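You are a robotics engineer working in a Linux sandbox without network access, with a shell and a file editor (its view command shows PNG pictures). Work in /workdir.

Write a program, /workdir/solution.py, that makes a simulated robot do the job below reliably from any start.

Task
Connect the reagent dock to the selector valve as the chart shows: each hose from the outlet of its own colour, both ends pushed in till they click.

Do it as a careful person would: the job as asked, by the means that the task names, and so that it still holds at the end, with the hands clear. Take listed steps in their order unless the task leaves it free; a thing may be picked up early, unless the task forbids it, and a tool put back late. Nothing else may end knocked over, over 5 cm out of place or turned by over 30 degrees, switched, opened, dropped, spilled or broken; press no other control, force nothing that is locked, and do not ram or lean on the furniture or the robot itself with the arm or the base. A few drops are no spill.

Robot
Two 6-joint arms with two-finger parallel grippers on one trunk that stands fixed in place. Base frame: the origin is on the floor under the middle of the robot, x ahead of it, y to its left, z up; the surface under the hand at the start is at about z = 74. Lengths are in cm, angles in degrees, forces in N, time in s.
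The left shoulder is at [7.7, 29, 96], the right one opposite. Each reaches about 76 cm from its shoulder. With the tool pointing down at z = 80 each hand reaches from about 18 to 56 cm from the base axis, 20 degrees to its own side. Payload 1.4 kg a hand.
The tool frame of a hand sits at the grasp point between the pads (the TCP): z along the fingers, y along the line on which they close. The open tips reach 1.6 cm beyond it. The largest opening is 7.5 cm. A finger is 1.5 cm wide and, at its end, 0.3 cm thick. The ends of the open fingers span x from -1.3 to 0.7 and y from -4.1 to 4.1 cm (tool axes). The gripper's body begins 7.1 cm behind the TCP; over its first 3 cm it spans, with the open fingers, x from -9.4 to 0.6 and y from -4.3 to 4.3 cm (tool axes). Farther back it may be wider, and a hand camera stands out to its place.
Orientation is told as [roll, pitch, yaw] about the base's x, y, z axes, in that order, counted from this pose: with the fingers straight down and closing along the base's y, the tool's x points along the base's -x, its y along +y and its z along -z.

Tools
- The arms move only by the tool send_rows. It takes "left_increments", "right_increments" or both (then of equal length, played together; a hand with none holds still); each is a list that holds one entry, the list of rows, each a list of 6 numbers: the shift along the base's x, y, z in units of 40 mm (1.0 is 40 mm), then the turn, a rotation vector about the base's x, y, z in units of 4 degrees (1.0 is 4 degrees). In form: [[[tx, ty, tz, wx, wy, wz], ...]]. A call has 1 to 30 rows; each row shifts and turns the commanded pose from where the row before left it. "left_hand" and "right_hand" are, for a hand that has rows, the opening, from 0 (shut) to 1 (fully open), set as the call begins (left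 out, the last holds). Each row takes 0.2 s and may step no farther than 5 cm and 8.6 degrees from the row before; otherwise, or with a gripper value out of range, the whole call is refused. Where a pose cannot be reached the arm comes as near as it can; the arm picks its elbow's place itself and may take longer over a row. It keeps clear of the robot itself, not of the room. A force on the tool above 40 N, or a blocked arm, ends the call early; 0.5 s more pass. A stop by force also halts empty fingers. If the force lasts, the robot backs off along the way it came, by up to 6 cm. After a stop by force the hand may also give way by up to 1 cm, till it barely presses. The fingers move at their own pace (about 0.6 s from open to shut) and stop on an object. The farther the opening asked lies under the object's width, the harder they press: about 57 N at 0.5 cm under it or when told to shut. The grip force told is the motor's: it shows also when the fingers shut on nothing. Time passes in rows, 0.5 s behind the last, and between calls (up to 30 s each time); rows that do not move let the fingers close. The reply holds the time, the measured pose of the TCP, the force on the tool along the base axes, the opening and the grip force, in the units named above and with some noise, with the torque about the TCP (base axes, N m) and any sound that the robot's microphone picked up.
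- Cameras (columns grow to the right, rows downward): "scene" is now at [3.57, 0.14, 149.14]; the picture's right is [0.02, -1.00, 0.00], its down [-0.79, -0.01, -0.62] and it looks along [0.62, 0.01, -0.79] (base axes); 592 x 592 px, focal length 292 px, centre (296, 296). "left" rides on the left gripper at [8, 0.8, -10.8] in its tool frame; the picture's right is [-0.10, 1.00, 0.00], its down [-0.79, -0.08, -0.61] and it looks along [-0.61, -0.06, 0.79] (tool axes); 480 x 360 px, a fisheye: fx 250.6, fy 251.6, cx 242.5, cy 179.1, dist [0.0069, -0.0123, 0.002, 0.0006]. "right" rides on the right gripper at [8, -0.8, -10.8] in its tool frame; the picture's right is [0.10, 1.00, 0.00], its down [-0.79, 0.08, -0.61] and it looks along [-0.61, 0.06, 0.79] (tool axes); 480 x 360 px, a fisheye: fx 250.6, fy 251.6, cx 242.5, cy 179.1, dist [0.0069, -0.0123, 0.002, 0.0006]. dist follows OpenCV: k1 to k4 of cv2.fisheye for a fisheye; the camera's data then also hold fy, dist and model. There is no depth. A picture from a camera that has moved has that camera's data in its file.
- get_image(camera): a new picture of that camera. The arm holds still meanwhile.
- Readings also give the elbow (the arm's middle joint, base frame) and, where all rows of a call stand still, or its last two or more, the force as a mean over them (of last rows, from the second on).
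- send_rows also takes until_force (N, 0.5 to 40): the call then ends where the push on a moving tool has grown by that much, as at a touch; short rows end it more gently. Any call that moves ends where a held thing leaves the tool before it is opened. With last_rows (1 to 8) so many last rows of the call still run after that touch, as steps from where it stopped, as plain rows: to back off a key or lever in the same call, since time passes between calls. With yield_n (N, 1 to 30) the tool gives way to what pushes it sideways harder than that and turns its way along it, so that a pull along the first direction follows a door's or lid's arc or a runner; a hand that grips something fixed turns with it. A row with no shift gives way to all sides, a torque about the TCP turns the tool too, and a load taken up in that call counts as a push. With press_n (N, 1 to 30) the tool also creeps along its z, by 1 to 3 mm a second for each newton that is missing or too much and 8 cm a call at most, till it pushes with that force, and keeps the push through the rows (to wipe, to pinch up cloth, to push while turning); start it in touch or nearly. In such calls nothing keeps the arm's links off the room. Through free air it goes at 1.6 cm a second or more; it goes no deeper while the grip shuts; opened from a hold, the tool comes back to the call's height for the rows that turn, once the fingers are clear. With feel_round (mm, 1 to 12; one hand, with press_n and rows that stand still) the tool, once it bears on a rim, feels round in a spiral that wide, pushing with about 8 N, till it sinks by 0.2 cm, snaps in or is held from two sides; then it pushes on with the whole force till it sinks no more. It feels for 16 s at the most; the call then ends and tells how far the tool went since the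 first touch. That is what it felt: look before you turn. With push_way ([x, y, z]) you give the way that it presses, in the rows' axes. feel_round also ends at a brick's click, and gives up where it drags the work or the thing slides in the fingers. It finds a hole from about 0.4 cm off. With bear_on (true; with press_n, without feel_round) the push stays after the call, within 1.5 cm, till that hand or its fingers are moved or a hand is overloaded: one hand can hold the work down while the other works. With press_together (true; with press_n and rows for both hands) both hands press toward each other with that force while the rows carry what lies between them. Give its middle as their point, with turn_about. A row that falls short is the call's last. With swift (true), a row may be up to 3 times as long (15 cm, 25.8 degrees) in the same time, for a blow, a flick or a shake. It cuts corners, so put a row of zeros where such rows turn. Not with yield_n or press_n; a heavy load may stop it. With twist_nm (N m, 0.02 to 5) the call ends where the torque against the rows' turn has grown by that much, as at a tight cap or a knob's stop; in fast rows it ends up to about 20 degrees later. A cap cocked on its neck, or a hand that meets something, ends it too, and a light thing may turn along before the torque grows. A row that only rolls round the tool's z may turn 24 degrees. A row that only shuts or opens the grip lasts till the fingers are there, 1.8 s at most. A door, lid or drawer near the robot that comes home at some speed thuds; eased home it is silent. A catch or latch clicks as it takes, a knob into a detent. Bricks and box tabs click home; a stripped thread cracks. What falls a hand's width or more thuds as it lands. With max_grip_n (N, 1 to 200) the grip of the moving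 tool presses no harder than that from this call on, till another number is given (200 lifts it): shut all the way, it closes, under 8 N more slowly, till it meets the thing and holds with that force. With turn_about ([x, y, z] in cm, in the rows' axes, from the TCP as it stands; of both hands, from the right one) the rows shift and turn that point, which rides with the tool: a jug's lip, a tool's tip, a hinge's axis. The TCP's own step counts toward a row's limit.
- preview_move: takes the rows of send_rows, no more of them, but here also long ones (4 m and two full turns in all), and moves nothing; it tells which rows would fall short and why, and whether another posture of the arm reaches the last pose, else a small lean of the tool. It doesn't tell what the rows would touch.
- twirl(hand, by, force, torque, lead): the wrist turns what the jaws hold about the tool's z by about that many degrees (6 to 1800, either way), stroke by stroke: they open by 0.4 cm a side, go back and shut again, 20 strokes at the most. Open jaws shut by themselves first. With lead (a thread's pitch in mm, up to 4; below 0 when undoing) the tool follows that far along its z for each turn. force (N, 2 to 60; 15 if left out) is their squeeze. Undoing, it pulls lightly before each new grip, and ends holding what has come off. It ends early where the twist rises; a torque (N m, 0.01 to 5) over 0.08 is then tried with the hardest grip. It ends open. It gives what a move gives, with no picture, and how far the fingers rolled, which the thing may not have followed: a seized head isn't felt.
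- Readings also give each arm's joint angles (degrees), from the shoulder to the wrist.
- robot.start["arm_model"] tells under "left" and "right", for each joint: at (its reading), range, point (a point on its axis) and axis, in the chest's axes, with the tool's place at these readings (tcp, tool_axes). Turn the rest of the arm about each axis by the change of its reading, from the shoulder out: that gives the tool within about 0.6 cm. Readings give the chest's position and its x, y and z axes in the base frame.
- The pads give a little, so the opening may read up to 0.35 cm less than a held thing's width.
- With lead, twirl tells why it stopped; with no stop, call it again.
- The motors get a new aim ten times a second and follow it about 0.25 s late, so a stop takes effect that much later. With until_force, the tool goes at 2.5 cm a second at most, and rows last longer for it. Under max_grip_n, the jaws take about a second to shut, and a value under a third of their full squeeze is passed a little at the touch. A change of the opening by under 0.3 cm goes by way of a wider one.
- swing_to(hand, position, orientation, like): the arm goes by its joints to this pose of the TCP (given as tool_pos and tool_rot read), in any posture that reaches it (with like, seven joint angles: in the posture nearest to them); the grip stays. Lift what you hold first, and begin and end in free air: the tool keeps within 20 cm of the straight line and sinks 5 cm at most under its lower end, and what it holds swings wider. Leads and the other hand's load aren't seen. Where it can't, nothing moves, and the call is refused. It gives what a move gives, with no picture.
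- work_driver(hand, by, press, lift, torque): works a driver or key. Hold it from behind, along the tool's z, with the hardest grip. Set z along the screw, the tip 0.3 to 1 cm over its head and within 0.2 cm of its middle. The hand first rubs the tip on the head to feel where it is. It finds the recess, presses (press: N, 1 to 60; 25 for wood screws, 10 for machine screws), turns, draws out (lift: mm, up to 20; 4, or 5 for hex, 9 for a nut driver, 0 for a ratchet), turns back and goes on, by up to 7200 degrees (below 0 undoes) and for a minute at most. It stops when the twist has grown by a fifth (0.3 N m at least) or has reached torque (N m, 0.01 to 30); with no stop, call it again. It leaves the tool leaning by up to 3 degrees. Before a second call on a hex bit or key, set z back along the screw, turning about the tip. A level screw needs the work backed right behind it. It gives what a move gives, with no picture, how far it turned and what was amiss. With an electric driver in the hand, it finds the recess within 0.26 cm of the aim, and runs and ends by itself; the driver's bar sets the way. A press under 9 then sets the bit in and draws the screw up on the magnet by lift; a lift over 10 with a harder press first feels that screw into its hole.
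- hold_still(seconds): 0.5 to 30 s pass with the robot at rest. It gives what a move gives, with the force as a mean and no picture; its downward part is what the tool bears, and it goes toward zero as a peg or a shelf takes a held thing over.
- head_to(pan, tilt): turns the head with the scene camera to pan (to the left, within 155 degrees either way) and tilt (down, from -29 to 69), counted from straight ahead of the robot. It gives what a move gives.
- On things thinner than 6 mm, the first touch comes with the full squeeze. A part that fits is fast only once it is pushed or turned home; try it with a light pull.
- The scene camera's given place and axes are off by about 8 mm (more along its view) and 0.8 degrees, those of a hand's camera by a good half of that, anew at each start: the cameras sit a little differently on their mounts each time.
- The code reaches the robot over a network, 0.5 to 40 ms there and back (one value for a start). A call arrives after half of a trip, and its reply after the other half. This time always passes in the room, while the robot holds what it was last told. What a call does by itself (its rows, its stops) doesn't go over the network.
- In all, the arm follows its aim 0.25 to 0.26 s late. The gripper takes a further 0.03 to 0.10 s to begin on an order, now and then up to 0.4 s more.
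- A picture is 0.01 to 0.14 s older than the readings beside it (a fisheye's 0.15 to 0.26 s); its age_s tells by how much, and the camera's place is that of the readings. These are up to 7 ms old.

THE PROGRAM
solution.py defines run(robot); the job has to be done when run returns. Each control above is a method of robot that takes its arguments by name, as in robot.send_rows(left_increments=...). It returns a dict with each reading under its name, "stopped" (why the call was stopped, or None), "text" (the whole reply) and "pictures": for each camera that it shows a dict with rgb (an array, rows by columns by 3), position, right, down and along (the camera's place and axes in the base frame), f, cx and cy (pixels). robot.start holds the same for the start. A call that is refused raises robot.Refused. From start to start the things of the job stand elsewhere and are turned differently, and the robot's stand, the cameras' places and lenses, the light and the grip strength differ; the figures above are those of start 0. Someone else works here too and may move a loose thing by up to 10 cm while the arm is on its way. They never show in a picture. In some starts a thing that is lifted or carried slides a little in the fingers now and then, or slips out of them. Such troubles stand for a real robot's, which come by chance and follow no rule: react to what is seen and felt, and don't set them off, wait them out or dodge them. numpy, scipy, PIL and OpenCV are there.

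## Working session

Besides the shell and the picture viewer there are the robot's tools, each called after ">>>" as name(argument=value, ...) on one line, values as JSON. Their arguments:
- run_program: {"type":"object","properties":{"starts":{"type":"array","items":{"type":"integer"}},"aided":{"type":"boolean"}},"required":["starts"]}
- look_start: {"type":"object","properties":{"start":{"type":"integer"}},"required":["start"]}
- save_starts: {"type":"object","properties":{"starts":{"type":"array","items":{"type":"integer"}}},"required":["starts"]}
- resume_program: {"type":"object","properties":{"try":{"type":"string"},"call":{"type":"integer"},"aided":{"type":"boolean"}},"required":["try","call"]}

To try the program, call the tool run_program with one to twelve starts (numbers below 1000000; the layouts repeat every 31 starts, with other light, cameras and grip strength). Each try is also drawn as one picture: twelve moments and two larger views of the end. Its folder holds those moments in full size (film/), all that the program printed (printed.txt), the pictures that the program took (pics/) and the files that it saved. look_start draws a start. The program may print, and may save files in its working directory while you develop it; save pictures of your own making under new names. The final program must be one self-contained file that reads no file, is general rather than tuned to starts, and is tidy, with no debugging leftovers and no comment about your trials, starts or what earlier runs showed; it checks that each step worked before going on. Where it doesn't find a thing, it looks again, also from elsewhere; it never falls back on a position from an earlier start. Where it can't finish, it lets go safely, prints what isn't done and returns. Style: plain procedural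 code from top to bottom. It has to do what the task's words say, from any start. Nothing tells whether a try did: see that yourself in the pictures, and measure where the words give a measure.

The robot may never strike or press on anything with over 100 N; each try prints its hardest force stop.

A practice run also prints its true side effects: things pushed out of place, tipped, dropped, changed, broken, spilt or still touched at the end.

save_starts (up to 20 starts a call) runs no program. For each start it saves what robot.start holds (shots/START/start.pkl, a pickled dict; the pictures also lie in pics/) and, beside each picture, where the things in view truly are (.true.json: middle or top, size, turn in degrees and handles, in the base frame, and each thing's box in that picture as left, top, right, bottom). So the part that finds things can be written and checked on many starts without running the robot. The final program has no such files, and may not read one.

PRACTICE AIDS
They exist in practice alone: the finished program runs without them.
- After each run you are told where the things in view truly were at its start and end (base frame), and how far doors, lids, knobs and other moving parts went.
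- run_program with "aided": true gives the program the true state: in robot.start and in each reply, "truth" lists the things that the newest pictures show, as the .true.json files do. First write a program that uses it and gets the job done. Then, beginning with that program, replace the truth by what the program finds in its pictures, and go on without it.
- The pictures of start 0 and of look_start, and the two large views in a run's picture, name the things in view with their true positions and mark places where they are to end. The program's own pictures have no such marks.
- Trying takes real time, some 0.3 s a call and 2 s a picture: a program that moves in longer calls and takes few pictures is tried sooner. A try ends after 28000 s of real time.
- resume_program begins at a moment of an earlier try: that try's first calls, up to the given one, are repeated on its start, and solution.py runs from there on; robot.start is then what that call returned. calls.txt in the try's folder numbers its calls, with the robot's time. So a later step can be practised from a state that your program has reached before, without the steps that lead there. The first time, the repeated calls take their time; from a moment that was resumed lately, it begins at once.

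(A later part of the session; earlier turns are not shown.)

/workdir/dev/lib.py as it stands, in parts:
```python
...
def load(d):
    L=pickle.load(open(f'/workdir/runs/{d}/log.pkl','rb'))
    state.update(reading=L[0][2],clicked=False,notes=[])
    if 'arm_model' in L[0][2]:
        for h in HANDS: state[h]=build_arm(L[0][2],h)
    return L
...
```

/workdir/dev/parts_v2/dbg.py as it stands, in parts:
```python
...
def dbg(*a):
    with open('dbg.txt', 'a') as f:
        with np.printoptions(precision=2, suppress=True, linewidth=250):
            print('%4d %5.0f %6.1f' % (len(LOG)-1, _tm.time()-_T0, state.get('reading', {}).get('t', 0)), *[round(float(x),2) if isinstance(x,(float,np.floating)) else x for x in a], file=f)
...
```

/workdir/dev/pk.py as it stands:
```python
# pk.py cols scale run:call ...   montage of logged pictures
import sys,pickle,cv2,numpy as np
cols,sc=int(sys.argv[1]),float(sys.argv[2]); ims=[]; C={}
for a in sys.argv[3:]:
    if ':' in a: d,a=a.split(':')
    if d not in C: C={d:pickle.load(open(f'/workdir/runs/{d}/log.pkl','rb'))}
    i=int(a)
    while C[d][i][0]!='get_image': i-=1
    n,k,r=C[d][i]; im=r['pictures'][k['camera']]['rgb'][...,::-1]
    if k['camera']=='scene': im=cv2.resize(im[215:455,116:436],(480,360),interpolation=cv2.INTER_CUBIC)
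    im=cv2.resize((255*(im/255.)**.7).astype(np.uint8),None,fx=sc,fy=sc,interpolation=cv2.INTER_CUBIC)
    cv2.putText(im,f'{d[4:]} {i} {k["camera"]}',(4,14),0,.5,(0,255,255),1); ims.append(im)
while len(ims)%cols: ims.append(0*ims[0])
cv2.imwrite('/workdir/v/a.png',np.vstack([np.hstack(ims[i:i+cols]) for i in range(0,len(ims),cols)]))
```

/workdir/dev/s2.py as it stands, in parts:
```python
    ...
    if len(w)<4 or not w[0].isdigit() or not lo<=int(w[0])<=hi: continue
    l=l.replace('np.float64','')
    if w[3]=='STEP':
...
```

>>> run_program(starts=[18,24,26,14,15,17,19,20,23,25,27,28], aided=true)

```text
start 18: the program ran to its end; ended at 663 s after 514 calls; force stops 0; side effects: none; picture: runs/037_start18/film.png
truly, at the start (base frame, cm): blue hose middle [31.7, 12.0, 74.3]; blue coupling middle [32.0, 39.3, 74.7], turned 1.0 degrees; blue coupling middle [32.0, -15.3, 74.6], turned 0.0 degrees; green hose middle [38.6, -0.6, 74.3]; green coupling middle [39.9, 26.7, 74.7], turned -1.0 degrees; green coupling middle [37.7, -27.8, 74.6], turned -2.0 degrees; red hose middle [27.5, 3.8, 74.3]; red coupling middle [28.2, 31.0, 74.7], turned 0.0 degrees; red coupling middle [27.4, -23.5, 74.6], turned -1.0 degrees; purple hose middle [45.6, 17.3, 74.3]; purple coupling middle [49.1, 44.3, 74.6], turned -5.0 degrees; purple coupling middle [42.4, -9.7, 74.6], turned -7.0 degrees; orange hose middle [35.1, 11.0, 74.3]; orange coupling middle [35.4, 38.3, 74.7], turned 1.0 degrees; orange coupling middle [35.4, -16.3, 74.6], turned 0.0 degrees; reagent dock middle [53.2, 24.8, 77.3], turned -85.0 degrees
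truly, at the end (base frame, cm): blue hose middle [50.0, 18.7, 85.0]; blue coupling middle [47.8, 34.8, 81.4], turned -154.0 degrees; blue coupling middle [49.8, -0.5, 81.4], turned -166.0 degrees; green hose middle [53.8, 11.3, 87.9]; green coupling middle [48.3, 29.6, 81.4], turned -154.0 degrees; green coupling middle [48.7, -8.8, 81.4], turned -167.0 degrees; red hose middle [58.2, 16.1, 85.9]; red coupling middle [48.8, 24.5, 81.4], turned -154.0 degrees; red coupling middle [50.4, 3.7, 81.4], turned -165.0 degrees; purple hose middle [45.4, 17.3, 74.3]; purple coupling middle [49.1, 44.3, 74.6], turned -5.0 degrees; purple coupling middle [42.4, -9.7, 74.6], turned -4.0 degrees; orange hose middle [48.0, 3.8, 81.5]; orange coupling middle [49.9, 14.1, 81.4], turned 161.0 degrees; orange coupling middle [49.3, -4.6, 81.4], turned -165.0 degrees; head block middle [30.0, 62.6, 74.7], turned -90.0 degrees
Trying again: the arm was stopped: stopped in row 1 (left hand): the arm was blocked; the commanded pose is now the measured one
Trying again: the arm was stopped: stopped in row 1 (left hand): the arm was blocked; the commanded pose is now the measured one
Trying again: the arm was stopped: stopped in row 1 (left hand): the arm was blocked; the commanded pose is now the measured one
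Trying again: the fingers did not get the dock's cartridge
The purple hose stays caught under the dock, and is left alone.
Not done: the purple hose is not in the dock.
Not done: the purple hose is not in the valve.

start 24: the program ran to its end; ended at 1298 s after 1004 calls; force stops 0; side effects: none; picture: runs/037_start24/film.png
truly, at the start (base frame, cm): blue hose middle [39.0, 26.8, 74.3]; blue coupling middle [43.4, 53.7, 74.7], turned -8.0 degrees; blue coupling middle [36.1, -0.1, 74.7], turned -3.0 degrees; green hose middle [38.7, 5.5, 74.3]; green coupling middle [42.7, 32.5, 74.7], turned -7.0 degrees; green coupling middle [35.1, -21.4, 74.6], turned -6.0 degrees; red hose middle [33.9, 14.6, 74.7]; red coupling middle [32.7, 41.7, 74.6], turned 2.0 degrees; red coupling middle [41.1, -11.0, 74.6], turned 29.0 degrees; purple hose middle [47.7, 10.6, 74.3]; purple coupling middle [48.1, 37.8, 74.7], turned 0.0 degrees; purple coupling middle [47.8, -16.7, 74.6], turned 0.0 degrees; orange hose middle [35.4, 7.3, 74.3]; orange coupling middle [29.9, 33.5, 74.6], turned 25.0 degrees; orange coupling middle [40.7, -19.3, 74.6], turned 4.0 degrees; reagent dock middle [58.4, 29.2, 77.3], turned -94.0 degrees
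truly, at the end (base frame, cm): blue hose middle [51.7, 22.0, 80.4]; blue coupling middle [54.9, 39.9, 81.4], turned 156.0 degrees; blue coupling middle [57.7, 5.5, 81.4], turned -170.0 degrees; green hose middle [53.2, 16.2, 81.3]; green coupling middle [54.5, 34.7, 81.4], turned 152.0 degrees; green coupling middle [55.4, -2.6, 81.4], turned -171.0 degrees; red hose middle [52.3, 18.6, 80.3]; red coupling middle [54.2, 29.5, 81.4], turned -117.0 degrees; red coupling middle [58.9, 9.6, 81.4], turned -157.0 degrees; purple hose middle [55.0, 8.7, 81.1]; purple coupling middle [53.8, 24.3, 81.4], turned 138.0 degrees; purple coupling middle [54.2, -6.6, 81.4], turned -161.0 degrees; orange hose middle [53.5, 13.9, 81.4]; orange coupling middle [53.4, 19.1, 81.5], turned -162.0 degrees; orange coupling middle [56.5, 1.5, 81.4], turned -121.0 degrees
Trying again: the fingers do not get down round the blue coupling
Trying again: the fingers did not get the red coupling
Trying again: the fingers did not get the red coupling
Trying again: the fingers do not get down round the red coupling
Trying again: the red coupling does not lie as it seemed to
Trying again: the fingers did not get the orange coupling
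Trying again: the red coupling does not click into the valve
Trying again: the red coupling does not click into the valve

start 26: the program ran to its end; ended at 938 s after 726 calls; force stops 0; side effects: none; picture: runs/037_start26/film.png
truly, at the start (base frame, cm): blue hose middle [37.3, 7.3, 74.4]; blue coupling middle [37.0, 34.5, 74.7], turned 1.0 degrees; blue coupling middle [43.3, -18.5, 75.1], turned 30.0 degrees; green hose middle [43.5, 3.0, 74.2]; green coupling middle [43.8, 30.3, 74.7], turned 1.0 degrees; green coupling middle [43.8, -24.2, 74.7], turned 7.0 degrees; red hose middle [31.4, 3.8, 74.3]; red coupling middle [32.6, 31.1, 74.7], turned -1.0 degrees; red coupling middle [30.6, -23.4, 74.6], turned -2.0 degrees; purple hose middle [41.5, -3.8, 74.3]; purple coupling middle [47.1, 21.8, 74.7], turned 13.0 degrees; purple coupling middle [35.1, -29.8, 74.6], turned -4.0 degrees; orange hose middle [41.8, -7.3, 74.4]; orange coupling middle [40.8, 20.0, 74.7], turned 1.0 degrees; orange coupling middle [43.8, -34.4, 74.6], turned 4.0 degrees; reagent dock middle [58.5, 21.4, 77.3], turned -92.0 degrees
truly, at the end (base frame, cm): blue hose middle [52.9, 11.5, 82.3]; blue coupling middle [54.6, 31.9, 81.4], turned -161.0 degrees; blue coupling middle [54.3, -5.6, 81.4], turned 152.0 degrees; green hose middle [56.1, 6.4, 82.4]; green coupling middle [54.4, 26.8, 81.4], turned -160.0 degrees; green coupling middle [54.0, -14.0, 81.4], turned -161.0 degrees; red hose middle [51.8, 13.1, 81.4]; red coupling middle [54.3, 21.6, 81.4], turned -160.0 degrees; red coupling middle [54.5, -1.4, 81.4], turned -160.0 degrees; purple hose middle [52.8, -0.3, 81.6]; purple coupling middle [56.8, 9.5, 82.7], turned 64.0 degrees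; purple coupling middle [53.7, -18.2, 81.4], turned 111.0 degrees; orange hose middle [52.6, -3.3, 81.9]; orange coupling middle [53.9, 11.2, 81.4], turned -88.0 degrees; orange coupling middle [54.1, -9.8, 81.4], turned -161.0 degrees; head block middle [35.0, 57.6, 74.7], turned -90.0 degrees
Trying again: the fingers do not get down round the purple coupling
Trying again: the fingers do not get down round the purple coupling
Trying again: the orange coupling did not find its port in the dock
Not done: the purple hose is not in the dock.

start 14: the program ran to its end; ended at 649 s after 496 calls; force stops 0; side effects: none; picture: runs/037_start14/film.png
truly, at the start (base frame, cm): blue hose middle [34.3, -4.5, 74.3]; blue coupling middle [35.9, 22.7, 74.7], turned -2.0 degrees; blue coupling middle [33.2, -31.8, 74.6], turned -3.0 degrees; green hose middle [43.5, 3.0, 74.3]; green coupling middle [43.8, 30.3, 74.7], turned 1.0 degrees; green coupling middle [43.8, -24.3, 74.6], turned 0.0 degrees; red hose middle [29.0, 4.9, 74.3]; red coupling middle [30.6, 32.1, 74.7], turned -2.0 degrees; red coupling middle [27.9, -22.3, 74.6], turned -3.0 degrees; purple hose middle [47.4, 11.9, 74.3]; purple coupling middle [49.6, 39.0, 74.7], turned -3.0 degrees; purple coupling middle [45.7, -15.3, 74.6], turned -4.0 degrees; orange hose middle [38.8, 6.4, 74.3]; orange coupling middle [39.2, 33.6, 74.7], turned 0.0 degrees; orange coupling middle [38.9, -20.9, 74.6], turned 0.0 degrees; reagent dock middle [58.1, 20.2, 77.3], turned -89.0 degrees
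truly, at the end (base frame, cm): blue hose middle [53.5, 12.0, 81.4]; blue coupling middle [53.7, 30.5, 81.4], turned 112.0 degrees; blue coupling middle [53.0, -4.8, 81.4], turned -160.0 degrees; green hose middle [59.5, 6.8, 86.7]; green coupling middle [53.8, 25.3, 81.4], turned -160.0 degrees; green coupling middle [52.8, -13.2, 81.4], turned -161.0 degrees; red hose middle [51.8, 14.2, 81.6]; red coupling middle [53.9, 20.1, 81.4], turned -160.0 degrees; red coupling middle [53.1, -0.6, 81.4], turned -160.0 degrees; purple hose middle [60.0, -0.4, 86.4]; purple coupling middle [53.9, 14.9, 81.4], turned 161.0 degrees; purple coupling middle [52.7, -17.4, 81.4], turned -109.0 degrees; orange hose middle [62.5, 0.3, 84.5]; orange coupling middle [54.0, 9.7, 81.4], turned 157.0 degrees; orange coupling middle [52.9, -9.0, 81.4], turned -149.0 degrees; head block middle [35.0, 57.6, 74.7], turned -90.0 degrees
Trying again: the orange coupling sits badly in the fingers

start 15: the program ran to its end; ended at 684 s after 529 calls; force stops 0; side effects: none; picture: runs/037_start15/film.png
truly, at the start (base frame, cm): blue hose middle [28.4, 5.6, 74.3]; blue coupling middle [27.3, 32.8, 74.7], turned 4.0 degrees; blue coupling middle [29.9, -21.6, 74.6], turned 3.0 degrees; green hose middle [38.5, -2.0, 74.3]; green coupling middle [38.8, 25.3, 74.7], turned 1.0 degrees; green coupling middle [38.8, -29.3, 74.6], turned 0.0 degrees; red hose middle [23.2, -6.5, 74.3]; red coupling middle [24.4, 20.8, 74.7], turned -1.0 degrees; red coupling middle [22.5, -33.7, 74.6], turned -2.0 degrees; purple hose middle [42.9, 7.3, 74.3]; purple coupling middle [45.8, 34.4, 74.7], turned -5.0 degrees; purple coupling middle [40.4, -19.8, 74.6], turned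 -6.0 degrees; orange hose middle [34.8, 5.2, 74.3]; orange coupling middle [34.0, 32.4, 74.7], turned 3.0 degrees; orange coupling middle [36.1, -22.0, 74.6], turned 2.0 degrees; reagent dock middle [53.3, 13.8, 77.3], turned -85.0 degrees
truly, at the end (base frame, cm): blue hose middle [49.3, 5.5, 86.2]; blue coupling middle [48.1, 23.8, 81.4], turned 160.0 degrees; blue coupling middle [48.8, -11.5, 81.4], turned 157.0 degrees; green hose middle [49.7, -0.3, 83.1]; green coupling middle [48.6, 18.6, 81.4], turned 163.0 degrees; green coupling middle [48.6, -19.9, 81.4], turned -159.0 degrees; red hose middle [46.7, 7.6, 81.5]; red coupling middle [48.9, 13.4, 81.6], turned -148.0 degrees; red coupling middle [48.9, -7.3, 81.4], turned -173.0 degrees; purple hose middle [49.1, -3.6, 83.2]; purple coupling middle [49.5, 8.2, 81.4], turned -155.0 degrees; purple coupling middle [48.5, -24.1, 81.4], turned -51.0 degrees; orange hose middle [46.4, -7.3, 81.2]; orange coupling middle [49.9, 3.1, 81.4], turned 160.0 degrees; orange coupling middle [48.7, -15.7, 81.4], turned -158.0 degrees; head block middle [30.0, 52.6, 74.7], turned -90.0 degrees
Trying again: the fingers do not get down round the red coupling

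start 17: the program ran to its end; ended at 713 s after 545 calls; force stops 0; side effects: none; picture: runs/037_start17/film.png
truly, at the start (base frame, cm): blue hose middle [28.8, 0.8, 74.3]; blue coupling middle [25.4, 27.9, 74.7], turned 15.0 degrees; blue coupling middle [32.3, -26.3, 74.6], turned 5.0 degrees; green hose middle [38.5, 8.0, 74.3]; green coupling middle [38.8, 35.3, 74.7], turned 1.0 degrees; green coupling middle [38.8, -19.3, 74.6], turned 0.0 degrees; red hose middle [25.8, 9.4, 74.3]; red coupling middle [26.6, 36.7, 74.7], turned 0.0 degrees; red coupling middle [25.5, -17.8, 74.6], turned -1.0 degrees; purple hose middle [43.6, 5.7, 74.3]; purple coupling middle [43.8, 33.0, 74.7], turned 1.0 degrees; purple coupling middle [43.8, -21.5, 74.6], turned 0.0 degrees; orange hose middle [33.9, 10.6, 74.3]; orange coupling middle [33.6, 37.9, 74.7], turned 2.0 degrees; orange coupling middle [34.6, -16.6, 74.6], turned 1.0 degrees; reagent dock middle [53.9, 24.3, 77.3], turned -91.0 degrees
truly, at the end (base frame, cm): blue hose middle [46.9, 16.9, 81.7]; blue coupling middle [49.9, 34.8, 81.4], turned 152.0 degrees; blue coupling middle [47.3, -0.8, 81.4], turned -156.0 degrees; green hose middle [53.7, 11.2, 86.9]; green coupling middle [49.8, 29.6, 81.4], turned -159.0 degrees; green coupling middle [47.3, -9.2, 81.4], turned -159.0 degrees; red hose middle [47.5, 11.5, 83.0]; red coupling middle [49.6, 24.4, 81.4], turned 156.0 degrees; red coupling middle [47.2, 3.3, 81.5], turned 156.0 degrees; purple hose middle [55.5, 1.8, 85.8]; purple coupling middle [49.5, 19.2, 81.4], turned 159.0 degrees; purple coupling middle [47.3, -13.4, 81.4], turned 158.0 degrees; orange hose middle [44.8, 8.4, 80.5]; orange coupling middle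 [49.4, 14.0, 81.3], turned 155.0 degrees; orange coupling middle [47.3, -5.0, 81.4], turned -157.0 degrees; head block middle [30.0, 62.6, 74.7], turned -90.0 degrees
Trying again: the fingers did not get the purple coupling

start 19: the program ran to its end; ended at 582 s after 461 calls; force stops 0; side effects: none; picture: runs/037_start19/film.png
truly, at the start (base frame, cm): blue hose middle [29.3, -5.1, 74.3]; blue coupling middle [29.1, 22.2, 74.7], turned 2.0 degrees; blue coupling middle [30.0, -32.3, 74.6], turned 1.0 degrees; green hose middle [42.4, -6.5, 74.3]; green coupling middle [42.3, 20.8, 74.7], turned 2.0 degrees; green coupling middle [43.0, -33.7, 74.6], turned 1.0 degrees; red hose middle [33.7, -3.4, 74.3]; red coupling middle [33.2, 23.9, 74.7], turned 3.0 degrees; red coupling middle [34.6, -30.6, 74.6], turned 2.0 degrees; purple hose middle [45.1, 0.0, 74.3]; purple coupling middle [45.6, 27.2, 74.7], turned 0.0 degrees; purple coupling middle [45.1, -27.3, 74.6], turned 0.0 degrees; orange hose middle [40.0, 0.5, 74.3]; orange coupling middle [39.6, 27.8, 74.7], turned 2.0 degrees; orange coupling middle [40.8, -26.7, 74.6], turned 1.0 degrees; reagent dock middle [57.4, 15.8, 77.3], turned -94.0 degrees
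truly, at the end (base frame, cm): blue hose middle [53.5, 10.1, 84.9]; blue coupling middle [53.9, 26.5, 81.3], turned -163.0 degrees; blue coupling middle [54.4, -9.6, 81.4], turned -165.0 degrees; green hose middle [58.3, 2.5, 87.8]; green coupling middle [53.5, 21.3, 81.4], turned -163.0 degrees; green coupling middle [53.3, -17.9, 81.4], turned -166.0 degrees; red hose middle [56.1, 8.1, 84.8]; red coupling middle [53.1, 16.2, 81.4], turned -164.0 degrees; red coupling middle [55.0, -5.4, 81.4], turned -168.0 degrees; purple hose middle [60.0, -5.9, 84.5]; purple coupling middle [52.8, 11.0, 81.4], turned 148.0 degrees; purple coupling middle [52.8, -22.1, 81.4], turned -164.0 degrees; orange hose middle [53.1, -7.4, 82.3]; orange coupling middle [52.4, 5.8, 81.4], turned 151.0 degrees; orange coupling middle [53.9, -13.8, 81.4], turned -162.0 degrees; head block middle [35.0, 52.6, 74.7], turned -90.0 degrees

start 20: the program ran to its end; ended at 646 s after 495 calls; force stops 0; side effects: none; picture: runs/037_start20/film.png
truly, at the start (base frame, cm): blue hose middle [31.7, 7.0, 74.3]; blue coupling middle [32.0, 34.3, 74.7], turned 1.0 degrees; blue coupling middle [32.0, -20.3, 74.6], turned 0.0 degrees; green hose middle [38.5, 3.0, 74.3]; green coupling middle [38.8, 30.3, 74.7], turned 1.0 degrees; green coupling middle [38.8, -24.3, 74.6], turned 0.0 degrees; red hose middle [27.6, -2.3, 74.3]; red coupling middle [25.9, 24.9, 74.7], turned 5.0 degrees; red coupling middle [29.7, -29.5, 74.6], turned 4.0 degrees; purple hose middle [42.1, 0.8, 74.3]; purple coupling middle [42.3, 28.1, 74.7], turned 1.0 degrees; purple coupling middle [42.4, -26.4, 74.6], turned 0.0 degrees; orange hose middle [35.1, 6.0, 74.3]; orange coupling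 middle [35.4, 33.3, 74.7], turned 1.0 degrees; orange coupling middle [35.4, -21.3, 74.6], turned 0.0 degrees; reagent dock middle [52.9, 20.8, 77.3], turned -86.0 degrees
truly, at the end (base frame, cm): blue hose middle [50.5, 14.2, 85.0]; blue coupling middle [47.9, 30.9, 81.4], turned -155.0 degrees; blue coupling middle [53.1, -4.4, 81.4], turned -167.0 degrees; green hose middle [55.5, 7.9, 87.6]; green coupling middle [48.3, 25.7, 81.4], turned -159.0 degrees; green coupling middle [51.6, -12.7, 81.4], turned -165.0 degrees; red hose middle [49.3, 12.5, 83.8]; red coupling middle [48.7, 20.5, 81.4], turned -156.0 degrees; red coupling middle [53.7, -0.3, 81.4], turned -168.0 degrees; purple hose middle [57.2, 1.0, 86.4]; purple coupling middle [49.1, 15.3, 81.4], turned -155.0 degrees; purple coupling middle [50.9, -16.8, 81.4], turned -166.0 degrees; orange hose middle [52.6, -1.3, 83.5]; orange coupling middle [49.5, 10.1, 81.4], turned 162.0 degrees; orange coupling middle [52.4, -8.6, 81.4], turned -165.0 degrees; head block middle [30.0, 57.6, 74.7], turned -90.0 degrees
Trying again: the arm was stopped: stopped in row 4 (left hand): the held thing left the tool; the commanded pose is now the measured one

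start 23: the program ran to its end; ended at 630 s after 473 calls; force stops 0; side effects: none; picture: runs/037_start23/film.png
truly, at the start (base frame, cm): blue hose middle [38.4, 13.0, 74.3]; blue coupling middle [40.8, 40.2, 74.7], turned -3.0 degrees; blue coupling middle [36.5, -14.1, 74.6], turned -4.0 degrees; green hose middle [43.5, 3.0, 74.3]; green coupling middle [43.8, 30.3, 74.6], turned 1.0 degrees; green coupling middle [43.8, -24.3, 74.6], turned 0.0 degrees; red hose middle [27.3, 0.6, 74.3]; red coupling middle [27.3, 27.9, 74.7], turned 2.0 degrees; red coupling middle [27.7, -26.6, 74.6], turned 1.0 degrees; purple hose middle [49.6, 2.3, 74.3]; purple coupling middle [47.3, 29.5, 74.7], turned 6.0 degrees; purple coupling middle [52.3, -24.8, 74.6], turned 5.0 degrees; orange hose middle [39.9, 0.3, 74.3]; orange coupling middle [41.9, 27.4, 74.7], turned -5.0 degrees; orange coupling middle [39.7, -26.9, 74.6], turned 0.0 degrees; reagent dock middle [58.2, 20.4, 77.3], turned -85.0 degrees
truly, at the end (base frame, cm): blue hose middle [53.3, 13.2, 83.1]; blue coupling middle [53.1, 30.5, 81.4], turned 159.0 degrees; blue coupling middle [55.1, -4.0, 81.4], turned 155.0 degrees; green hose middle [59.9, 7.8, 87.3]; green coupling middle [53.5, 25.3, 81.4], turned -156.0 degrees; green coupling middle [55.0, -12.4, 81.4], turned -160.0 degrees; red hose middle [52.2, 14.8, 81.3]; red coupling middle [54.0, 20.1, 81.4], turned -156.0 degrees; red coupling middle [55.0, 0.3, 81.4], turned -160.0 degrees; purple hose middle [53.5, -0.6, 81.1]; purple coupling middle [54.4, 14.9, 81.4], turned 160.0 degrees; purple coupling middle [55.0, -16.6, 81.4], turned -160.0 degrees; orange hose middle [52.7, -2.8, 81.0]; orange coupling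 middle [54.8, 9.7, 81.4], turned 160.0 degrees; orange coupling middle [55.0, -8.2, 81.4], turned 159.0 degrees; head block middle [35.0, 57.6, 74.7], turned -90.0 degrees

start 25: the program ran to its end; ended at 565 s after 418 calls; force stops 0; side effects: none; picture: runs/037_start25/film.png
truly, at the start (base frame, cm): blue hose middle [27.4, -0.6, 74.4]; blue coupling middle [24.6, 26.2, 74.7], turned 1.0 degrees; blue coupling middle [31.9, -27.3, 74.6], turned 8.0 degrees; green hose middle [40.2, 2.4, 74.3]; green coupling middle [37.7, 29.6, 74.7], turned 7.0 degrees; green coupling middle [43.1, -24.7, 74.6], turned 6.0 degrees; red hose middle [27.1, 13.1, 74.3]; red coupling middle [28.0, 40.3, 74.7], turned -1.0 degrees; red coupling middle [26.4, -14.0, 74.6], turned 2.0 degrees; purple hose middle [41.0, 9.8, 74.3]; purple coupling middle [39.5, 37.0, 74.7], turned 4.0 degrees; purple coupling middle [43.0, -17.4, 74.6], turned 4.0 degrees; orange hose middle [34.1, 10.4, 74.3]; orange coupling middle [34.6, 37.7, 74.7], turned 0.0 degrees; orange coupling middle [34.2, -16.8, 74.6], turned 0.0 degrees; reagent dock middle [52.4, 25.1, 77.3], turned -92.0 degrees
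truly, at the end (base frame, cm): blue hose middle [49.0, 19.8, 85.0]; blue coupling middle [48.5, 35.6, 81.4], turned 155.0 degrees; blue coupling middle [49.1, 0.6, 81.4], turned -156.0 degrees; green hose middle [54.0, 12.3, 88.0]; green coupling middle [48.3, 30.4, 81.4], turned -160.0 degrees; green coupling middle [49.3, -7.8, 81.4], turned -152.0 degrees; red hose middle [48.7, 9.3, 83.9]; red coupling middle [48.1, 25.2, 81.4], turned 155.0 degrees; red coupling middle [49.1, 4.8, 81.4], turned 154.0 degrees; purple hose middle [47.3, 4.2, 80.9]; purple coupling middle [48.0, 20.0, 81.4], turned 155.0 degrees; purple coupling middle [49.4, -12.0, 81.4], turned -155.0 degrees; orange hose middle [46.5, 3.6, 81.1]; orange coupling middle [47.8, 14.8, 81.4], turned 153.0 degrees; orange coupling middle [49.2, -3.6, 81.4], turned -155.0 degrees; head block middle [30.0, 62.6, 74.7], turned -90.0 degrees

start 27: the program ran to its end; ended at 703 s after 545 calls; force stops 0; side effects: none; picture: runs/037_start27/film.png
truly, at the start (base frame, cm): blue hose middle [29.0, 1.1, 74.3]; blue coupling middle [28.4, 28.4, 74.7], turned 3.0 degrees; blue coupling middle [30.0, -26.1, 74.6], turned 2.0 degrees; green hose middle [43.7, 3.0, 74.3]; green coupling middle [43.6, 30.2, 74.7], turned 5.0 degrees; green coupling middle [43.8, -24.3, 74.6], turned 0.0 degrees; red hose middle [34.0, 13.9, 74.3]; red coupling middle [34.4, 41.2, 74.7], turned 1.0 degrees; red coupling middle [34.0, -13.4, 74.6], turned 0.0 degrees; purple hose middle [40.7, -6.6, 74.3]; purple coupling middle [46.4, 19.9, 74.7], turned -6.0 degrees; purple coupling middle [35.6, -33.3, 74.6], turned -13.0 degrees; orange hose middle [41.0, 16.5, 74.3]; orange coupling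 middle [46.0, 43.1, 74.7], turned -4.0 degrees; orange coupling middle [41.5, -9.5, 74.7], turned 21.0 degrees; reagent dock middle [58.4, 17.7, 77.3], turned -88.0 degrees
truly, at the end (base frame, cm): blue hose middle [54.0, 13.7, 85.9]; blue coupling middle [53.8, 27.9, 81.3], turned -155.0 degrees; blue coupling middle [53.2, -6.1, 81.4], turned -157.0 degrees; green hose middle [54.1, 5.7, 84.3]; green coupling middle [54.0, 22.7, 81.4], turned -156.0 degrees; green coupling middle [52.9, -14.4, 81.4], turned -152.0 degrees; red hose middle [52.3, 6.0, 82.7]; red coupling middle [54.2, 17.5, 81.4], turned 161.0 degrees; red coupling middle [53.4, -1.9, 81.4], turned -158.0 degrees; purple hose middle [61.0, -2.6, 85.4]; purple coupling middle [54.4, 12.3, 81.4], turned -152.0 degrees; purple coupling middle [52.8, -18.6, 81.4], turned -157.0 degrees; orange hose middle [53.4, 2.6, 82.4]; orange coupling middle [54.6, 7.1, 81.4], turned 160.0 degrees; orange coupling middle [53.1, -10.2, 81.4], turned -63.0 degrees; head block middle [35.0, 57.6, 74.7], turned -90.0 degrees
Trying again: the fingers do not get down round the orange coupling

start 28: the program ran to its end; ended at 698 s after 554 calls; force stops 0; side effects: none; picture: runs/037_start28/film.png
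truly, at the start (base frame, cm): blue hose middle [31.7, 17.0, 74.3]; blue coupling middle [32.0, 44.3, 74.7], turned 1.0 degrees; blue coupling middle [32.0, -10.3, 74.6], turned 0.0 degrees; green hose middle [37.7, 6.3, 74.3]; green coupling middle [40.2, 33.4, 74.7], turned -4.0 degrees; green coupling middle [35.7, -20.9, 74.6], turned -4.0 degrees; red hose middle [24.2, 1.9, 74.3]; red coupling middle [24.4, 29.2, 74.7], turned 1.0 degrees; red coupling middle [24.6, -25.3, 74.6], turned 0.0 degrees; purple hose middle [41.3, 18.0, 74.3]; purple coupling middle [40.4, 45.3, 74.7], turned 3.0 degrees; purple coupling middle [42.6, -9.2, 74.6], turned 2.0 degrees; orange hose middle [36.5, 16.6, 74.3]; orange coupling middle [36.2, 43.9, 74.7], turned 1.0 degrees; orange coupling middle [39.6, -10.2, 74.7], turned 14.0 degrees; reagent dock middle [53.2, 26.6, 77.3], turned -89.0 degrees
truly, at the end (base frame, cm): blue hose middle [49.7, 23.1, 86.0]; blue coupling middle [48.8, 36.9, 81.4], turned -156.0 degrees; blue coupling middle [48.1, 3.6, 81.4], turned -158.0 degrees; green hose middle [46.9, 14.3, 81.9]; green coupling middle [48.9, 31.7, 81.4], turned -158.0 degrees; green coupling middle [48.1, -4.8, 81.4], turned -157.0 degrees; red hose middle [46.9, 19.2, 82.5]; red coupling middle [49.0, 26.5, 81.4], turned 158.0 degrees; red coupling middle [48.1, 7.8, 81.4], turned -157.0 degrees; purple hose middle [55.7, 7.2, 86.1]; purple coupling middle [49.1, 21.3, 81.4], turned 157.0 degrees; purple coupling middle [48.1, -9.0, 81.4], turned -112.0 degrees; orange hose middle [49.0, 11.0, 83.8]; orange coupling middle [49.2, 16.1, 81.4], turned 160.0 degrees; orange coupling middle [48.1, -0.6, 81.4], turned -21.0 degrees; reagent dock middle [53.2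, 26.6, 77.3], turned -89.0 degrees
```

```bash
cd /workdir; for s in 18 24 26; do python3 dev/s2.py 037_start$s; done; grep -E "swing|hop|gap|deep|TROUB|UNDER|follow dock" runs/037_start18/dbg.txt | head -60 | sed -E 's/np.float[0-9]+//g; s/ +/ /g' | cut -c1-150
```

```text
== 037_start18  !43 row 1 arm was blocked !81 row 1 arm was blocked !120 row 1 arm was blocked !142 fingers did not get dock's cartridge
148 gre v 37,-27 h-87 plug r t27 l0fp+
188 gre d 39,26 h86 plug l t27 l0fp+
230 ora d 35,39 h85 plug l t27 l0fp+
271 ora v 35,-14 h-100 plug r t27 l0fp+
310 blu v 32,-14 h-87 plug r t27 l0fp+
351 blu d 31,39 h102 plug l t27 l0fp+
392 red v 27,-22 h-88 plug r t27 l0fffp+
459 red d 24,30 h135 plug l t27 l0fp+
== 037_start24 
11 pur d 49,38 h85 plug l t27 l-21fp+
51 pur v 48,-13 h-89 plug r t27 l21fffp+
142 blu d 44,54 h77 shift l t0f l0 >45,50 h88
177 blu d 46,51 h69 shift l t0f l0 >41,50 h89
201 blu d 42,51 h67 shift l t0f l0 >39,50 h95 !212 fingers do not get down round blue coupling
217 blu d 42,51 h67 shift l t12f l0 >39,50 h95
266 gre v 36,-21 h-93 plug r t27 l0fp+
308 gre d 43,29 h78 plug l t27 l0fp+
348 red d 36,42 h73 plug l t27 l0fp+
389 red v 53,2 h-101 shift l t0f l-24T >47,0 h-101 !403 fingers did not get red coupling
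408 red v 53,2 h-95 shift l t-12f l-24T >46,0 h-100 !421 fingers did not get red coupling
426 red v 53,2 h-97 shift l t12 l24T >46,0 h-101 !439 fingers do not get down round red coupling
444 red v 53,2 h-97 rake l t0 l26
465 red v 54,3 h-92 shift l t-12f l-24T >45,2 h-102 !468 red does not lie as it seemed to
473 blu v 38,-1 h-107 plug l t27 l0ffffp+
562 blu d 38,44 h99 plug l t27 l0ffp+
616 ora d 43,36 h120 shift l t0 l0 >40,40 h121
642 ora d 40,40 h122 plug l t27 l0 !676 fingers did not get orange coupling
681 ora d 40,40 h119 plug l t27 l-15fppp+
722 ora v 43,-9 h-102 plug r t27 l15fp+
763 red v 53,-1 h-94 shift l t-12f l-24T >47,-4 h-93
790 red v 48,-3 h-102 plug l t27 l8fpppfpp !842 red does not click into valve
854 red v 45,-4 h-148 shift l t12f l0 >39,-2 h-143
880 red v 40,-2 h-167 shift l t0 l0 >36,-2 h-169
905 red v 37,-1 h-175 plug l t27 l21fppfpp !952 red does not click into valve
964 red v 37,2 h142 plug r t27 l0fppp+
== 037_start26 
11 gre v 44,-26 h-83 plug r t27 l0fp+
53 gre d 44,26 h94 plug l t27 l0fp+
96 pur v 34,-31 h-95 plug r t27 l0fp+
134 pur d 52,18 h95 z74.9 shift l t0 l-24T >44,23 h96 !172 fingers do not get down round purple couplin
177 pur d 52,18 h90 shift l t0f l24T >45,23 h90 !191 fingers do not get down round purple couplin
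196 pur d 52,18 h89 rake l t0 l26
217 pur d 51,18 h100 shift l t-12 l-24T >43,23 h101
243 pur d 49,23 h110 shift l t-12 l-20 >36,21 h128
267 ora v 44,-35 h-92 plug r t27 l0fp+
308 ora d 46,18 h96 plug l t27 l-15ffffffffff !457 orange did not find its port in dock
470 ora d 47,20 h92 z74.9 plug l t27 l-15fp+
516 blu v 49,-18 h-104 shift r t27f l-10 >43,-21 h-101
542 blu v 44,-21 h-101 plug r t27 l0fp+
586 blu d 38,32 h108 plug l t27 l0fp+
626 red v 31,-25 h-89 plug r t27 l0fp+
669 red d 31,29 h111 plug l t27 l0fp+
711 pur d 56,5 h16 z82.7 NONE
714 pur d 56,5 h16 z82.7 NONE
717 pur d 56,6 h19 z82.7 NONE
 10 20 10.0 UNDER 3.42
 27 41 35.1 hop [ 0.04 0.09 -0.06] 0.85 [-2.5, -0.5, 11.7]
 31 46 40.2 hop [ 0. 0.12 -0.03] 0.6 [-1.2, 0.3, 12.0]
 35 51 45.6 hop [-0.45 -0.01 -0.41] 0.35 [-4.0, -1.2, 9.0]
 36 51 46.7 deep [-0.06 0.14 -0.41]
 37 53 48.5 gap 4.36
 38 56 48.5 swing 0.0 0.0 0.0 [0. 0. 0.] [-11.5, -2.3, 9.4] 4.36 [([53.2, 24.8, 77.3], -85.0, 0)]
 39 57 49.5 swing 5.0 0.25 0.0 [ 0.12 -0.04 0.5 ] [1.2, -0.7, -7.7] 4.36 [([53.2, 24.8, 77.3], -85.0, 0)]
 40 58 50.3 swing 10.0 0.5 0.0 [0.17 0.01 0.69] [-0.4, -1.4, -14.3] 4.36 [([53.2, 24.8, 77.3], -85.0, 0)]
 41 58 51.0 swing 15.0 0.75 0.0 [ 0.24 -0.01 0.85] [-0.6, -1.4, -21.0] 4.36 [([53.2, 24.8, 77.3], -85.0, 0)]
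 42 59 51.8 swing 15.8 1.0 0.0 [ 0.31 -0.15 0.92] [0.2, -0.6, -21.6] 4.36 [([53.2, 24.8, 77.4], -85.0, 0)]
 43 60 53.0 TROUBLE the arm was stopped: stopped in row 1 (left hand): the arm was blocked; the commanded pose is now the measured one
 48 66 59.4 follow dock (array([0., 0., 0.]), (1.0), (1.0))
 62 85 77.7 hop [-0.09 0.02 -0.06] 0.85 [0.0, -0.4, 12.9]
 66 89 82.9 hop [-0.01 0.09 -0.02] 0.6 [-1.8, 0.4, 10.2]
 70 92 88.2 hop [ 0.04 -0.03 0. ] 0.35 [-2.4, 0.2, 10.0]
 73 95 92.3 hop [ 0.02 0.02 -0.34] 0.1 [-1.7, 0.3, 9.0]
 74 96 93.5 deep [ 0.01 0.14 -0.45]
 75 98 95.2 gap 4.38
 76 99 95.2 swing 0.0 0.0 0.0 [0. 0. 0.] [-5.5, -0.8, 12.7] 4.38 [([53.2, 24.8, 77.3], -85.0, 0)]
 77 100 96.3 swing 5.0 0.25 0.0 [ 0.1 -0.11 0.57] [-1.6, -1.0, -9.9] 4.38 [([53.2, 24.8, 77.3], -85.0, 0)]
 78 101 97.0 swing 10.0 0.5 0.0 [0.19 0. 0.76] [-2.3, 0.2, -15.5] 4.38 [([53.2, 24.8, 77.3], -85.0, 0)]
 79 102 97.8 swing 15.0 0.75 0.0 [ 0.26 -0.06 0.9 ] [-3.4, -0.8, -20.3] 4.38 [([53.2, 24.8, 77.4], -85.0, 0)]
 80 103 98.5 swing 15.8 1.0 0.0 [ 0.31 -0.13 1.01] [0.1, 0.9, -21.3] 4.38 [([53.2, 24.8, 77.4], -85.0, 0)]
 81 105 99.7 TROUBLE the arm was stopped: stopped in row 1 (left hand): the arm was blocked; the commanded pose is now the measured one
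 86 110 106.1 follow dock (array([0., 0., 0.]), (1.0), (1.0))
 102 126 127.2 hop [-0.02 0.08 -0.08] 0.85 [-4.6, -1.4, 9.6]
 105 129 131.0 hop [ 0.06 0.1 -0.07] 0.6 [-3.0, -0.4, 9.7]
 109 133 136.1 hop [ 0.2 0. -0. ] 0.35 [-3.3, -0.2, 9.4]
 112 135 139.9 hop [ 0.17 -0. -0.43] 0.1 [-1.8, -0.2, 7.0]
 113 136 141.1 deep [ 0.15 0.14 -0.49]
 114 137 142.8 gap 4.35
 115 139 142.8 swing 0.0 0.0 0.0 [0. 0. 0.] [-3.3, -1.4, 11.4] 4.35 [([53.1, 24.9, 77.3], -84.0, 0)]
 116 140 143.9 swing 5.0 0.25 0.0 [ 0.13 -0.03 0.49] [1.4, 0.2, -8.2] 4.35 [([53.1, 24.9, 77.3], -84.0, 0)]
 117 140 144.6 swing 10.0 0.5 0.0 [ 0.2 -0.01 0.69] [-0.4, 0.3, -14.1] 4.35 [([53.1, 24.9, 77.3], -84.0, 0)]
 118 141 145.3 swing 15.0 0.75 0.0 [0.29 0.08 0.88] [1.7, 0.0, -20.6] 4.35 [([53.1, 24.9, 77.3], -84.0, 0)]
 119 142 146.1 swing 15.8 1.0 0.0 [ 0.29 -0.02 0.94] [0.9, 0.1, -22.5] 4.35 [([53.1, 24.9, 77.4], -84.0, 0)]
 120 144 147.3 TROUBLE the arm was stopped: stopped in row 1 (left hand): the arm was blocked; the commanded pose is now the measured one
 125 150 153.7 follow dock (array([-0.2, 0. , 0. ]), (1.0), (1.0))
 139 169 173.2 hop [ 0.22 0.11 -0.46] 0.85 [-0.1, 0.7, 4.3]
 140 170 174.3 deep [ 0.23 0.15 -0.93]
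 141 172 176.2 gap 0.0
 142 173 176.2 TROUBLE the fingers did not get the dock's cartridge
 147 179 182.6 follow dock (array([-0.2, 0. , 0. ]), (1.0), (1.0))
 148 181 182.6 follow dock (array([-0.2, 0. , 0. ]), (1.0), (1.0))
 161 213 203.0 gap 1.2
 161 213 203.0 held [-0.02 -0.01 1.2 ] ahead 0.53 below 1.08 nose [2.39 0.01 2.42] gap 1.2
 188 273 237.7 follow dock (array([-0.2, 0. , 0. ]), (1.0), (1.0))
 201 297 256.5 gap 1.2
 201 297 256.5 held [-0.08 -0.18 1.18] ahead 0.46 below 1.09 nose [ 2.32 -0.12 2.41] gap 1.2
 230 358 296.6 follow dock (array([-0.2, 0. , 0. ]), (1.0), (0.99))
 244 383 316.7 gap 1.19
 244 383 316.7 held [ 0.1 -0.18 1.09] ahead 0.59 below 0.92 nose [ 2.5 -0.12 2.33] gap 1.19
 271 443 353.6 follow dock (array([-0.2, 0. , 0. ]), (1.0), (0.99))
 285 463 371.9 gap 1.22
 285 463 371.9 held [ 0.52 -0.04 1.08] ahead 0.94 below 0.73 nose [ 2.93 -0.04 2.29] gap 1.22
 310 518 405.4 follow dock (array([-0.2, 0. , 0. ]), (1.0), (0.99))
 324 538 424.4 gap 1.2
 324 538 424.4 held [ 0.25 -0.02 1.14] ahead 0.74 below 0.9 nose [2.66 0.01 2.36] gap 1.2
 351 600 459.5 follow dock (array([-0.2, 0.2, 0. ]), (1.0), (0.74))
```

```bash
cd /workdir; cat > dev/zs.py <<'E'
import pickle,numpy as np,glob,re,collections,sys
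C=collections.Counter();F=collections.Counter()
for d in sorted(glob.glob('/workdir/runs/%s*'%sys.argv[1])):
    L=pickle.load(open(d+'/log.pkl','rb'))
    ev=[];p=0;f=0
    for l in open(d+'/dbg.txt'):
        w=l.split()
        if len(w)<5: continue
        if w[3]=='STEP': col=w[4]; f=0
        if w[3]=='ease': e=[float(x) for x in re.findall(r'-?\d+\.?\d*',l[l.index('(['):])]
        if w[3]=='push': p+=1
        if w[3]=='feel': p=0; f+=w[4]=='0.0'
        if w[3]=='plugged': ev.append((int(w[0]),col,e,p)); F[f//2]+=1
    for i,col,e,p in ev:
        zs=[(j,t['centre'][2],t['tilt']) for j,(n,k,r) in enumerate(L) if j>=i for t in r.get('truth',[]) if t['name']==col+' coupling' and np.hypot(*np.subtract(t['centre'],e[:3])[:2])<1.2 and t['centre'][2]>80]
        zs=np.array(zs); C[(p,e[2],zs[:,1].max(),zs[-1,1])]+=1
        if zs[:,1].max()>81.45: print(d[18:],i,col,p,e[2:],[tuple(map(float,z)) for a,z in zip(np.r_[0,zs[:-1,1]],zs) if a!=z[1]][:8])
for k in sorted(C): print(tuple(map(float,k)),C[k],end='; ')
print('feels',sorted(F.items()))
E
python3 dev/zs.py 037
```

```text
start15 523 red 3 [81.4, -151.0, 1.0] [(523.0, 81.4, 1.0), (524.0, 81.6, 3.0)]
start17 539 red 3 [81.4, 157.0, 2.0] [(539.0, 81.4, 2.0), (540.0, 81.5, 5.0)]
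start24 716 orange 3 [81.4, -166.0, 4.0] [(716.0, 81.4, 4.0), (717.0, 81.5, 4.0)]
(1.0, 81.3, 81.3, 81.3) 3; (1.0, 81.3, 81.4, 81.4) 24; (1.0, 81.4, 81.4, 81.4) 85; (3.0, 81.4, 81.4, 81.4) 2; (3.0, 81.4, 81.5, 81.5) 2; (3.0, 81.4, 81.6, 81.6) 1; feels [(1, 100), (2, 6), (3, 10), (4, 1)]
```

```bash
cd /workdir; f(){ awk -v a=$2 -v b=$3 '$1>=a && $1<=b' runs/037_start$1/dbg.txt | grep -E "near|held|push|ease|plugged" | sed -E 's/np.float64//g; s/array//g; s/ +/ /g; s/near .* nose/near/; s/(0\.[0-9][0-9])[0-9]+/\1/g' | cut -d' ' -f2,5- | cut -c1-150; }; f 15 490 524; echo; f 17 505 540; echo; f 24 690 720; echo; f 24 790 1000; python3 dev/pk.py 3 .9 037_start15:516 528 037_start17:532 544 037_start24:712 722
```

```text
500 held [-0.01 -0.08 1.09] ahead 0.49 below 0.97 nose [ 2.39 -0.08 2.32] gap 1.18
507 near [46.73 13.68 82.66] true ([46.4, 13.5, 85.7], -154.0, 4)
509 near [48.54 13.44 81.23] true ([48.2, 13.4, 84.3], -154.0, 4)
520 push [49.15 13.45 78.1 ] [-5.4, 1.0, 20.1] ([49.1, 13.4, 81.6], -152.0, 2) []
521 push [48.94 13.59 77.4 ] [-7.4, 2.4, 25.9] ([49.1, 13.4, 81.5], -152.0, 2) ['heard: snap']
522 push [48.95 13.58 77.23] [-14.6, 3.0, 32.8] ([49.1, 13.4, 81.4], -152.0, 1) []
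523 ease [49.47 13.43 78.24] [-4.0, 0.6, 4.3] ([49.1, 13.4, 81.4], -151.0, 1)
523 plugged [ 0.22 -0.11] [-0.07 -0.01]

513 held [-0.02 0.1 1.09] ahead 0.49 below 0.98 nose [2.38 0.06 2.34] gap 1.22
520 near [44.65 2.11 84.72] true ([45.3, 3.0, 86.3], 157.0, 2)
523 near [46.07 2.55 82.38] true ([46.5, 3.2, 83.8], 157.0, 2)
536 push [46.58 2.59 79.4 ] [-6.9, 1.3, 21.0] ([47.4, 3.4, 81.6], 157.0, 2) []
537 push [46.28 2.71 78.48] [-8.3, 0.4, 24.4] ([47.3, 3.4, 81.4], 157.0, 1) ['heard: snap']
538 push [46.34 2.69 78.4 ] [-14.1, 3.5, 31.8] ([47.3, 3.3, 81.4], 157.0, 2) []
539 ease [46.91 2.65 79.75] [-3.9, 1.3, 5.3] ([47.3, 3.3, 81.4], 157.0, 2)
539 plugged [-0.04 0.11] [-0.25 0.12]

694 held [-0.08 0.03 1.38] ahead 0.56 below 1.22 nose [2.32 0.09 2.62] gap 1.2
701 near [51.16 18.47 83.67] true ([51.4, 18.7, 85.9], -174.0, 4)
704 near [52.94 18.35 81.95] true ([53.2, 18.5, 84.1], -174.0, 4)
713 push [53.12 19.2 78.7 ] [-7.6, 1.2, 20.8] ([53.4, 19.1, 81.6], -169.0, 1) []
714 push [53.04 19.32 77.82] [-9.1, 2.2, 24.6] ([53.5, 19.1, 81.4], -168.0, 3) ['heard: snap']
715 push [53.21 19.38 77.72] [-16.5, 2.0, 31.5] ([53.6, 19.1, 81.4], -166.0, 4) []
716 ease [53.69 19.05 79.02] [-7.1, 1.7, 6.7] ([53.6, 19.1, 81.4], -166.0, 4)
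716 plugged [-0.37 0.23] [-0.24 0.1 ]

805 held [-0.47 -0.04 1.38] ahead 0.21 below 1.42 nose [ 1.93 -0.02 2.61] gap 1.23
814 near [56.35 9.12 83.72] true ([56.3, 9.4, 86.0], 124.0, 5)
817 near [58.13 9.31 82.07] true ([58.0, 9.4, 84.3], 123.0, 4)
830 push [58.95 9.37 78.95] [-10.0, 3.5, 19.9] ([59.0, 9.5, 81.7], 123.0, 4) []
831 push [58.89 9.55 78.44] [-12.2, 3.4, 24.5] ([59.0, 9.5, 81.6], 124.0, 5) []
832 push [58.78 9.61 77.83] [-17.9, 5.5, 29.6] ([59.1, 9.4, 81.6], 124.0, 5) []
833 ease [59.16 9.32 79.25] [-7.6, 1.8, 6.5] ([59.0, 9.4, 81.6], 124.0, 5)
841 push [58.89 10.1 79.69] [-12.4, 3.3, 19.5] ([59.0, 10.0, 82.6], 124.0, 2) []
842 push [59.53 9.7 80.34] [-2.6, 0.7, 3.8] ([59.4, 9.9, 82.7], 124.0, 2) ['stops so far: 1', 'stopped in row 8 (left hand): the arm was blocked; the 
842 ease [59.53 9.7 80.34] [-2.6, 0.7, 3.8] ([59.4, 9.9, 82.7], 124.0, 2)
920 held [-0.04 -0.09 1.5 ] ahead 0.66 below 1.23 nose [ 2.35 -0.02 2.75] gap 1.2
930 near [56.42 8.82 83.33] true ([56.5, 9.1, 85.3], 178.0, 3)
933 near [58.19 9.55 81.73] true ([58.4, 9.9, 84.0], 178.0, 2)
942 push [58.72 9.81 79.78] [-9.6, 2.8, 18.9] ([58.9, 9.9, 82.6], -179.0, 3) ['stops so far: 1']
943 push [59.66 9.47 80.45] [-2.3, 0.6, 2.2] ([59.5, 9.7, 82.7], -176.0, 5) ['stops so far: 2', 'stopped in row 8 (left hand): the arm was blocked; th
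943 ease [59.66 9.47 80.45] [-2.3, 0.6, 2.2] ([59.5, 9.7, 82.7], -176.0, 5)
951 push [58.75 10. 79.68] [-11.5, 4.0, 20.1] ([58.9, 10.0, 82.6], -176.0, 8) ['stops so far: 2']
952 push [59.67 9.33 80.22] [-1.7, 0.4, 1.8] ([59.5, 9.5, 82.5], -174.0, 15) ['stops so far: 3', 'stopped in row 8 (left hand): the arm was blocked; t
952 ease [59.67 9.33 80.22] [-1.7, 0.4, 1.8] ([59.5, 9.5, 82.5], -174.0, 15)
977 held [0.07 0.01 1.36] ahead 0.67 below 1.18 nose [2.48 0.04 2.57] gap 1.21
984 near [56.62 10.75 83.73] true ([56.6, 10.1, 85.2], -154.0, 1)
987 near [58.64 10.4 82.6 ] true ([58.8, 9.4, 84.3], -154.0, 1)
996 push [58.58 10.1 80.25] [-11.7, -8.4, 17.4] ([58.7, 9.3, 82.6], -155.0, 1) ['stops so far: 3']
997 push [58.68 10.24 78.63] [-13.6, -9.2, 23.4] ([58.8, 9.6, 81.4], -156.0, 2) ['heard: snap', 'stops so far: 3']
998 push [59.01 10.22 79.52] [-2.9, -2.7, 1.5] ([58.8, 9.6, 81.4], -157.0, 3) ['stops so far: 4', 'stopped in row 7 (right hand): the arm was blocked;
998 ease [59.01 10.22 79.52] [-2.9, -2.7, 1.5] ([58.8, 9.6, 81.4], -157.0, 3)
998 plugged [-0.67 0.05] [-0.24 0.03]
```

View /workdir/v/a.png

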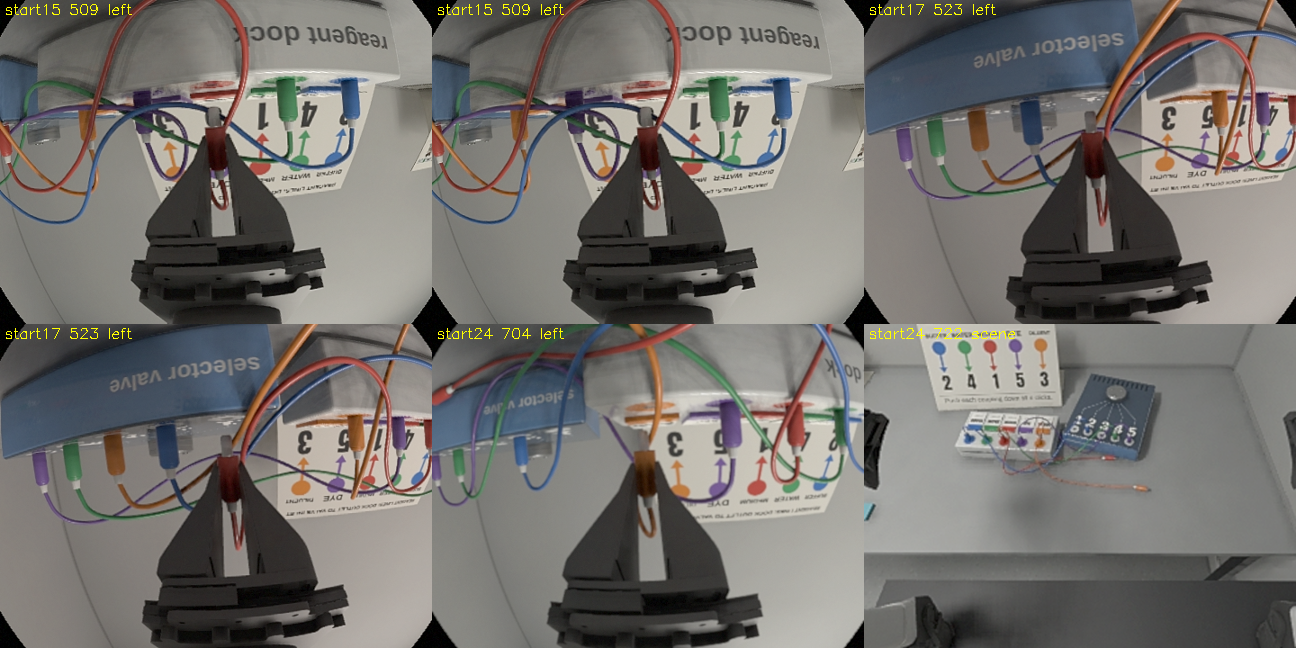

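```bash
cd /workdir; ls runs/037_start15/film; python3 - <<'E'
import cv2,pickle,numpy as np,glob
ims=[]
for d,c,box in (('15',509,(190,70,290,145)),('17',523,(200,80,300,155)),('24',704,(190,60,290,135))):
    L=pickle.load(open(f'/workdir/runs/037_start{d}/log.pkl','rb'))
    im=L[c][2]['pictures'][L[c][1]['camera']]['rgb'][box[1]:box[3],box[0]:box[2],::-1]
    ims.append(cv2.resize(im,(420,315),interpolation=cv2.INTER_CUBIC)[::-1,::-1])
row2=[]
for d,box in (('15',(215,255,315,330)),('17',(240,262,340,337)),('24',(190,245,290,320))):
    L=pickle.load(open(f'/workdir/runs/037_start{d}/log.pkl','rb'))
    im=L[-1][2]['pictures']['scene']['rgb'][box[1]:box[3],box[0]:box[2],::-1]
    row2.append(cv2.resize(im,(420,315),interpolation=cv2.INTER_CUBIC))
cv2.imwrite('v/a.png',np.vstack([np.hstack(ims),np.hstack(row2)]))
print(cv2.imread('runs/037_start15/film.png').shape,[ (f[-14:],cv2.imread(f).shape) for f in sorted(glob.glob('runs/037_start15/film/*.png'))][-3:])
E
```

```text
00_0s.png
01_26s.png
02_69s.png
03_99s.png
04_155s.png
05_210s.png
06_290s.png
07_384s.png
08_464s.png
09_522s.png
10_629s.png
11_684s.png
(1000, 1280, 3) [('lm/09_522s.png', (400, 640, 3)), ('lm/10_629s.png', (400, 640, 3)), ('lm/11_684s.png', (400, 640, 3))]
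```

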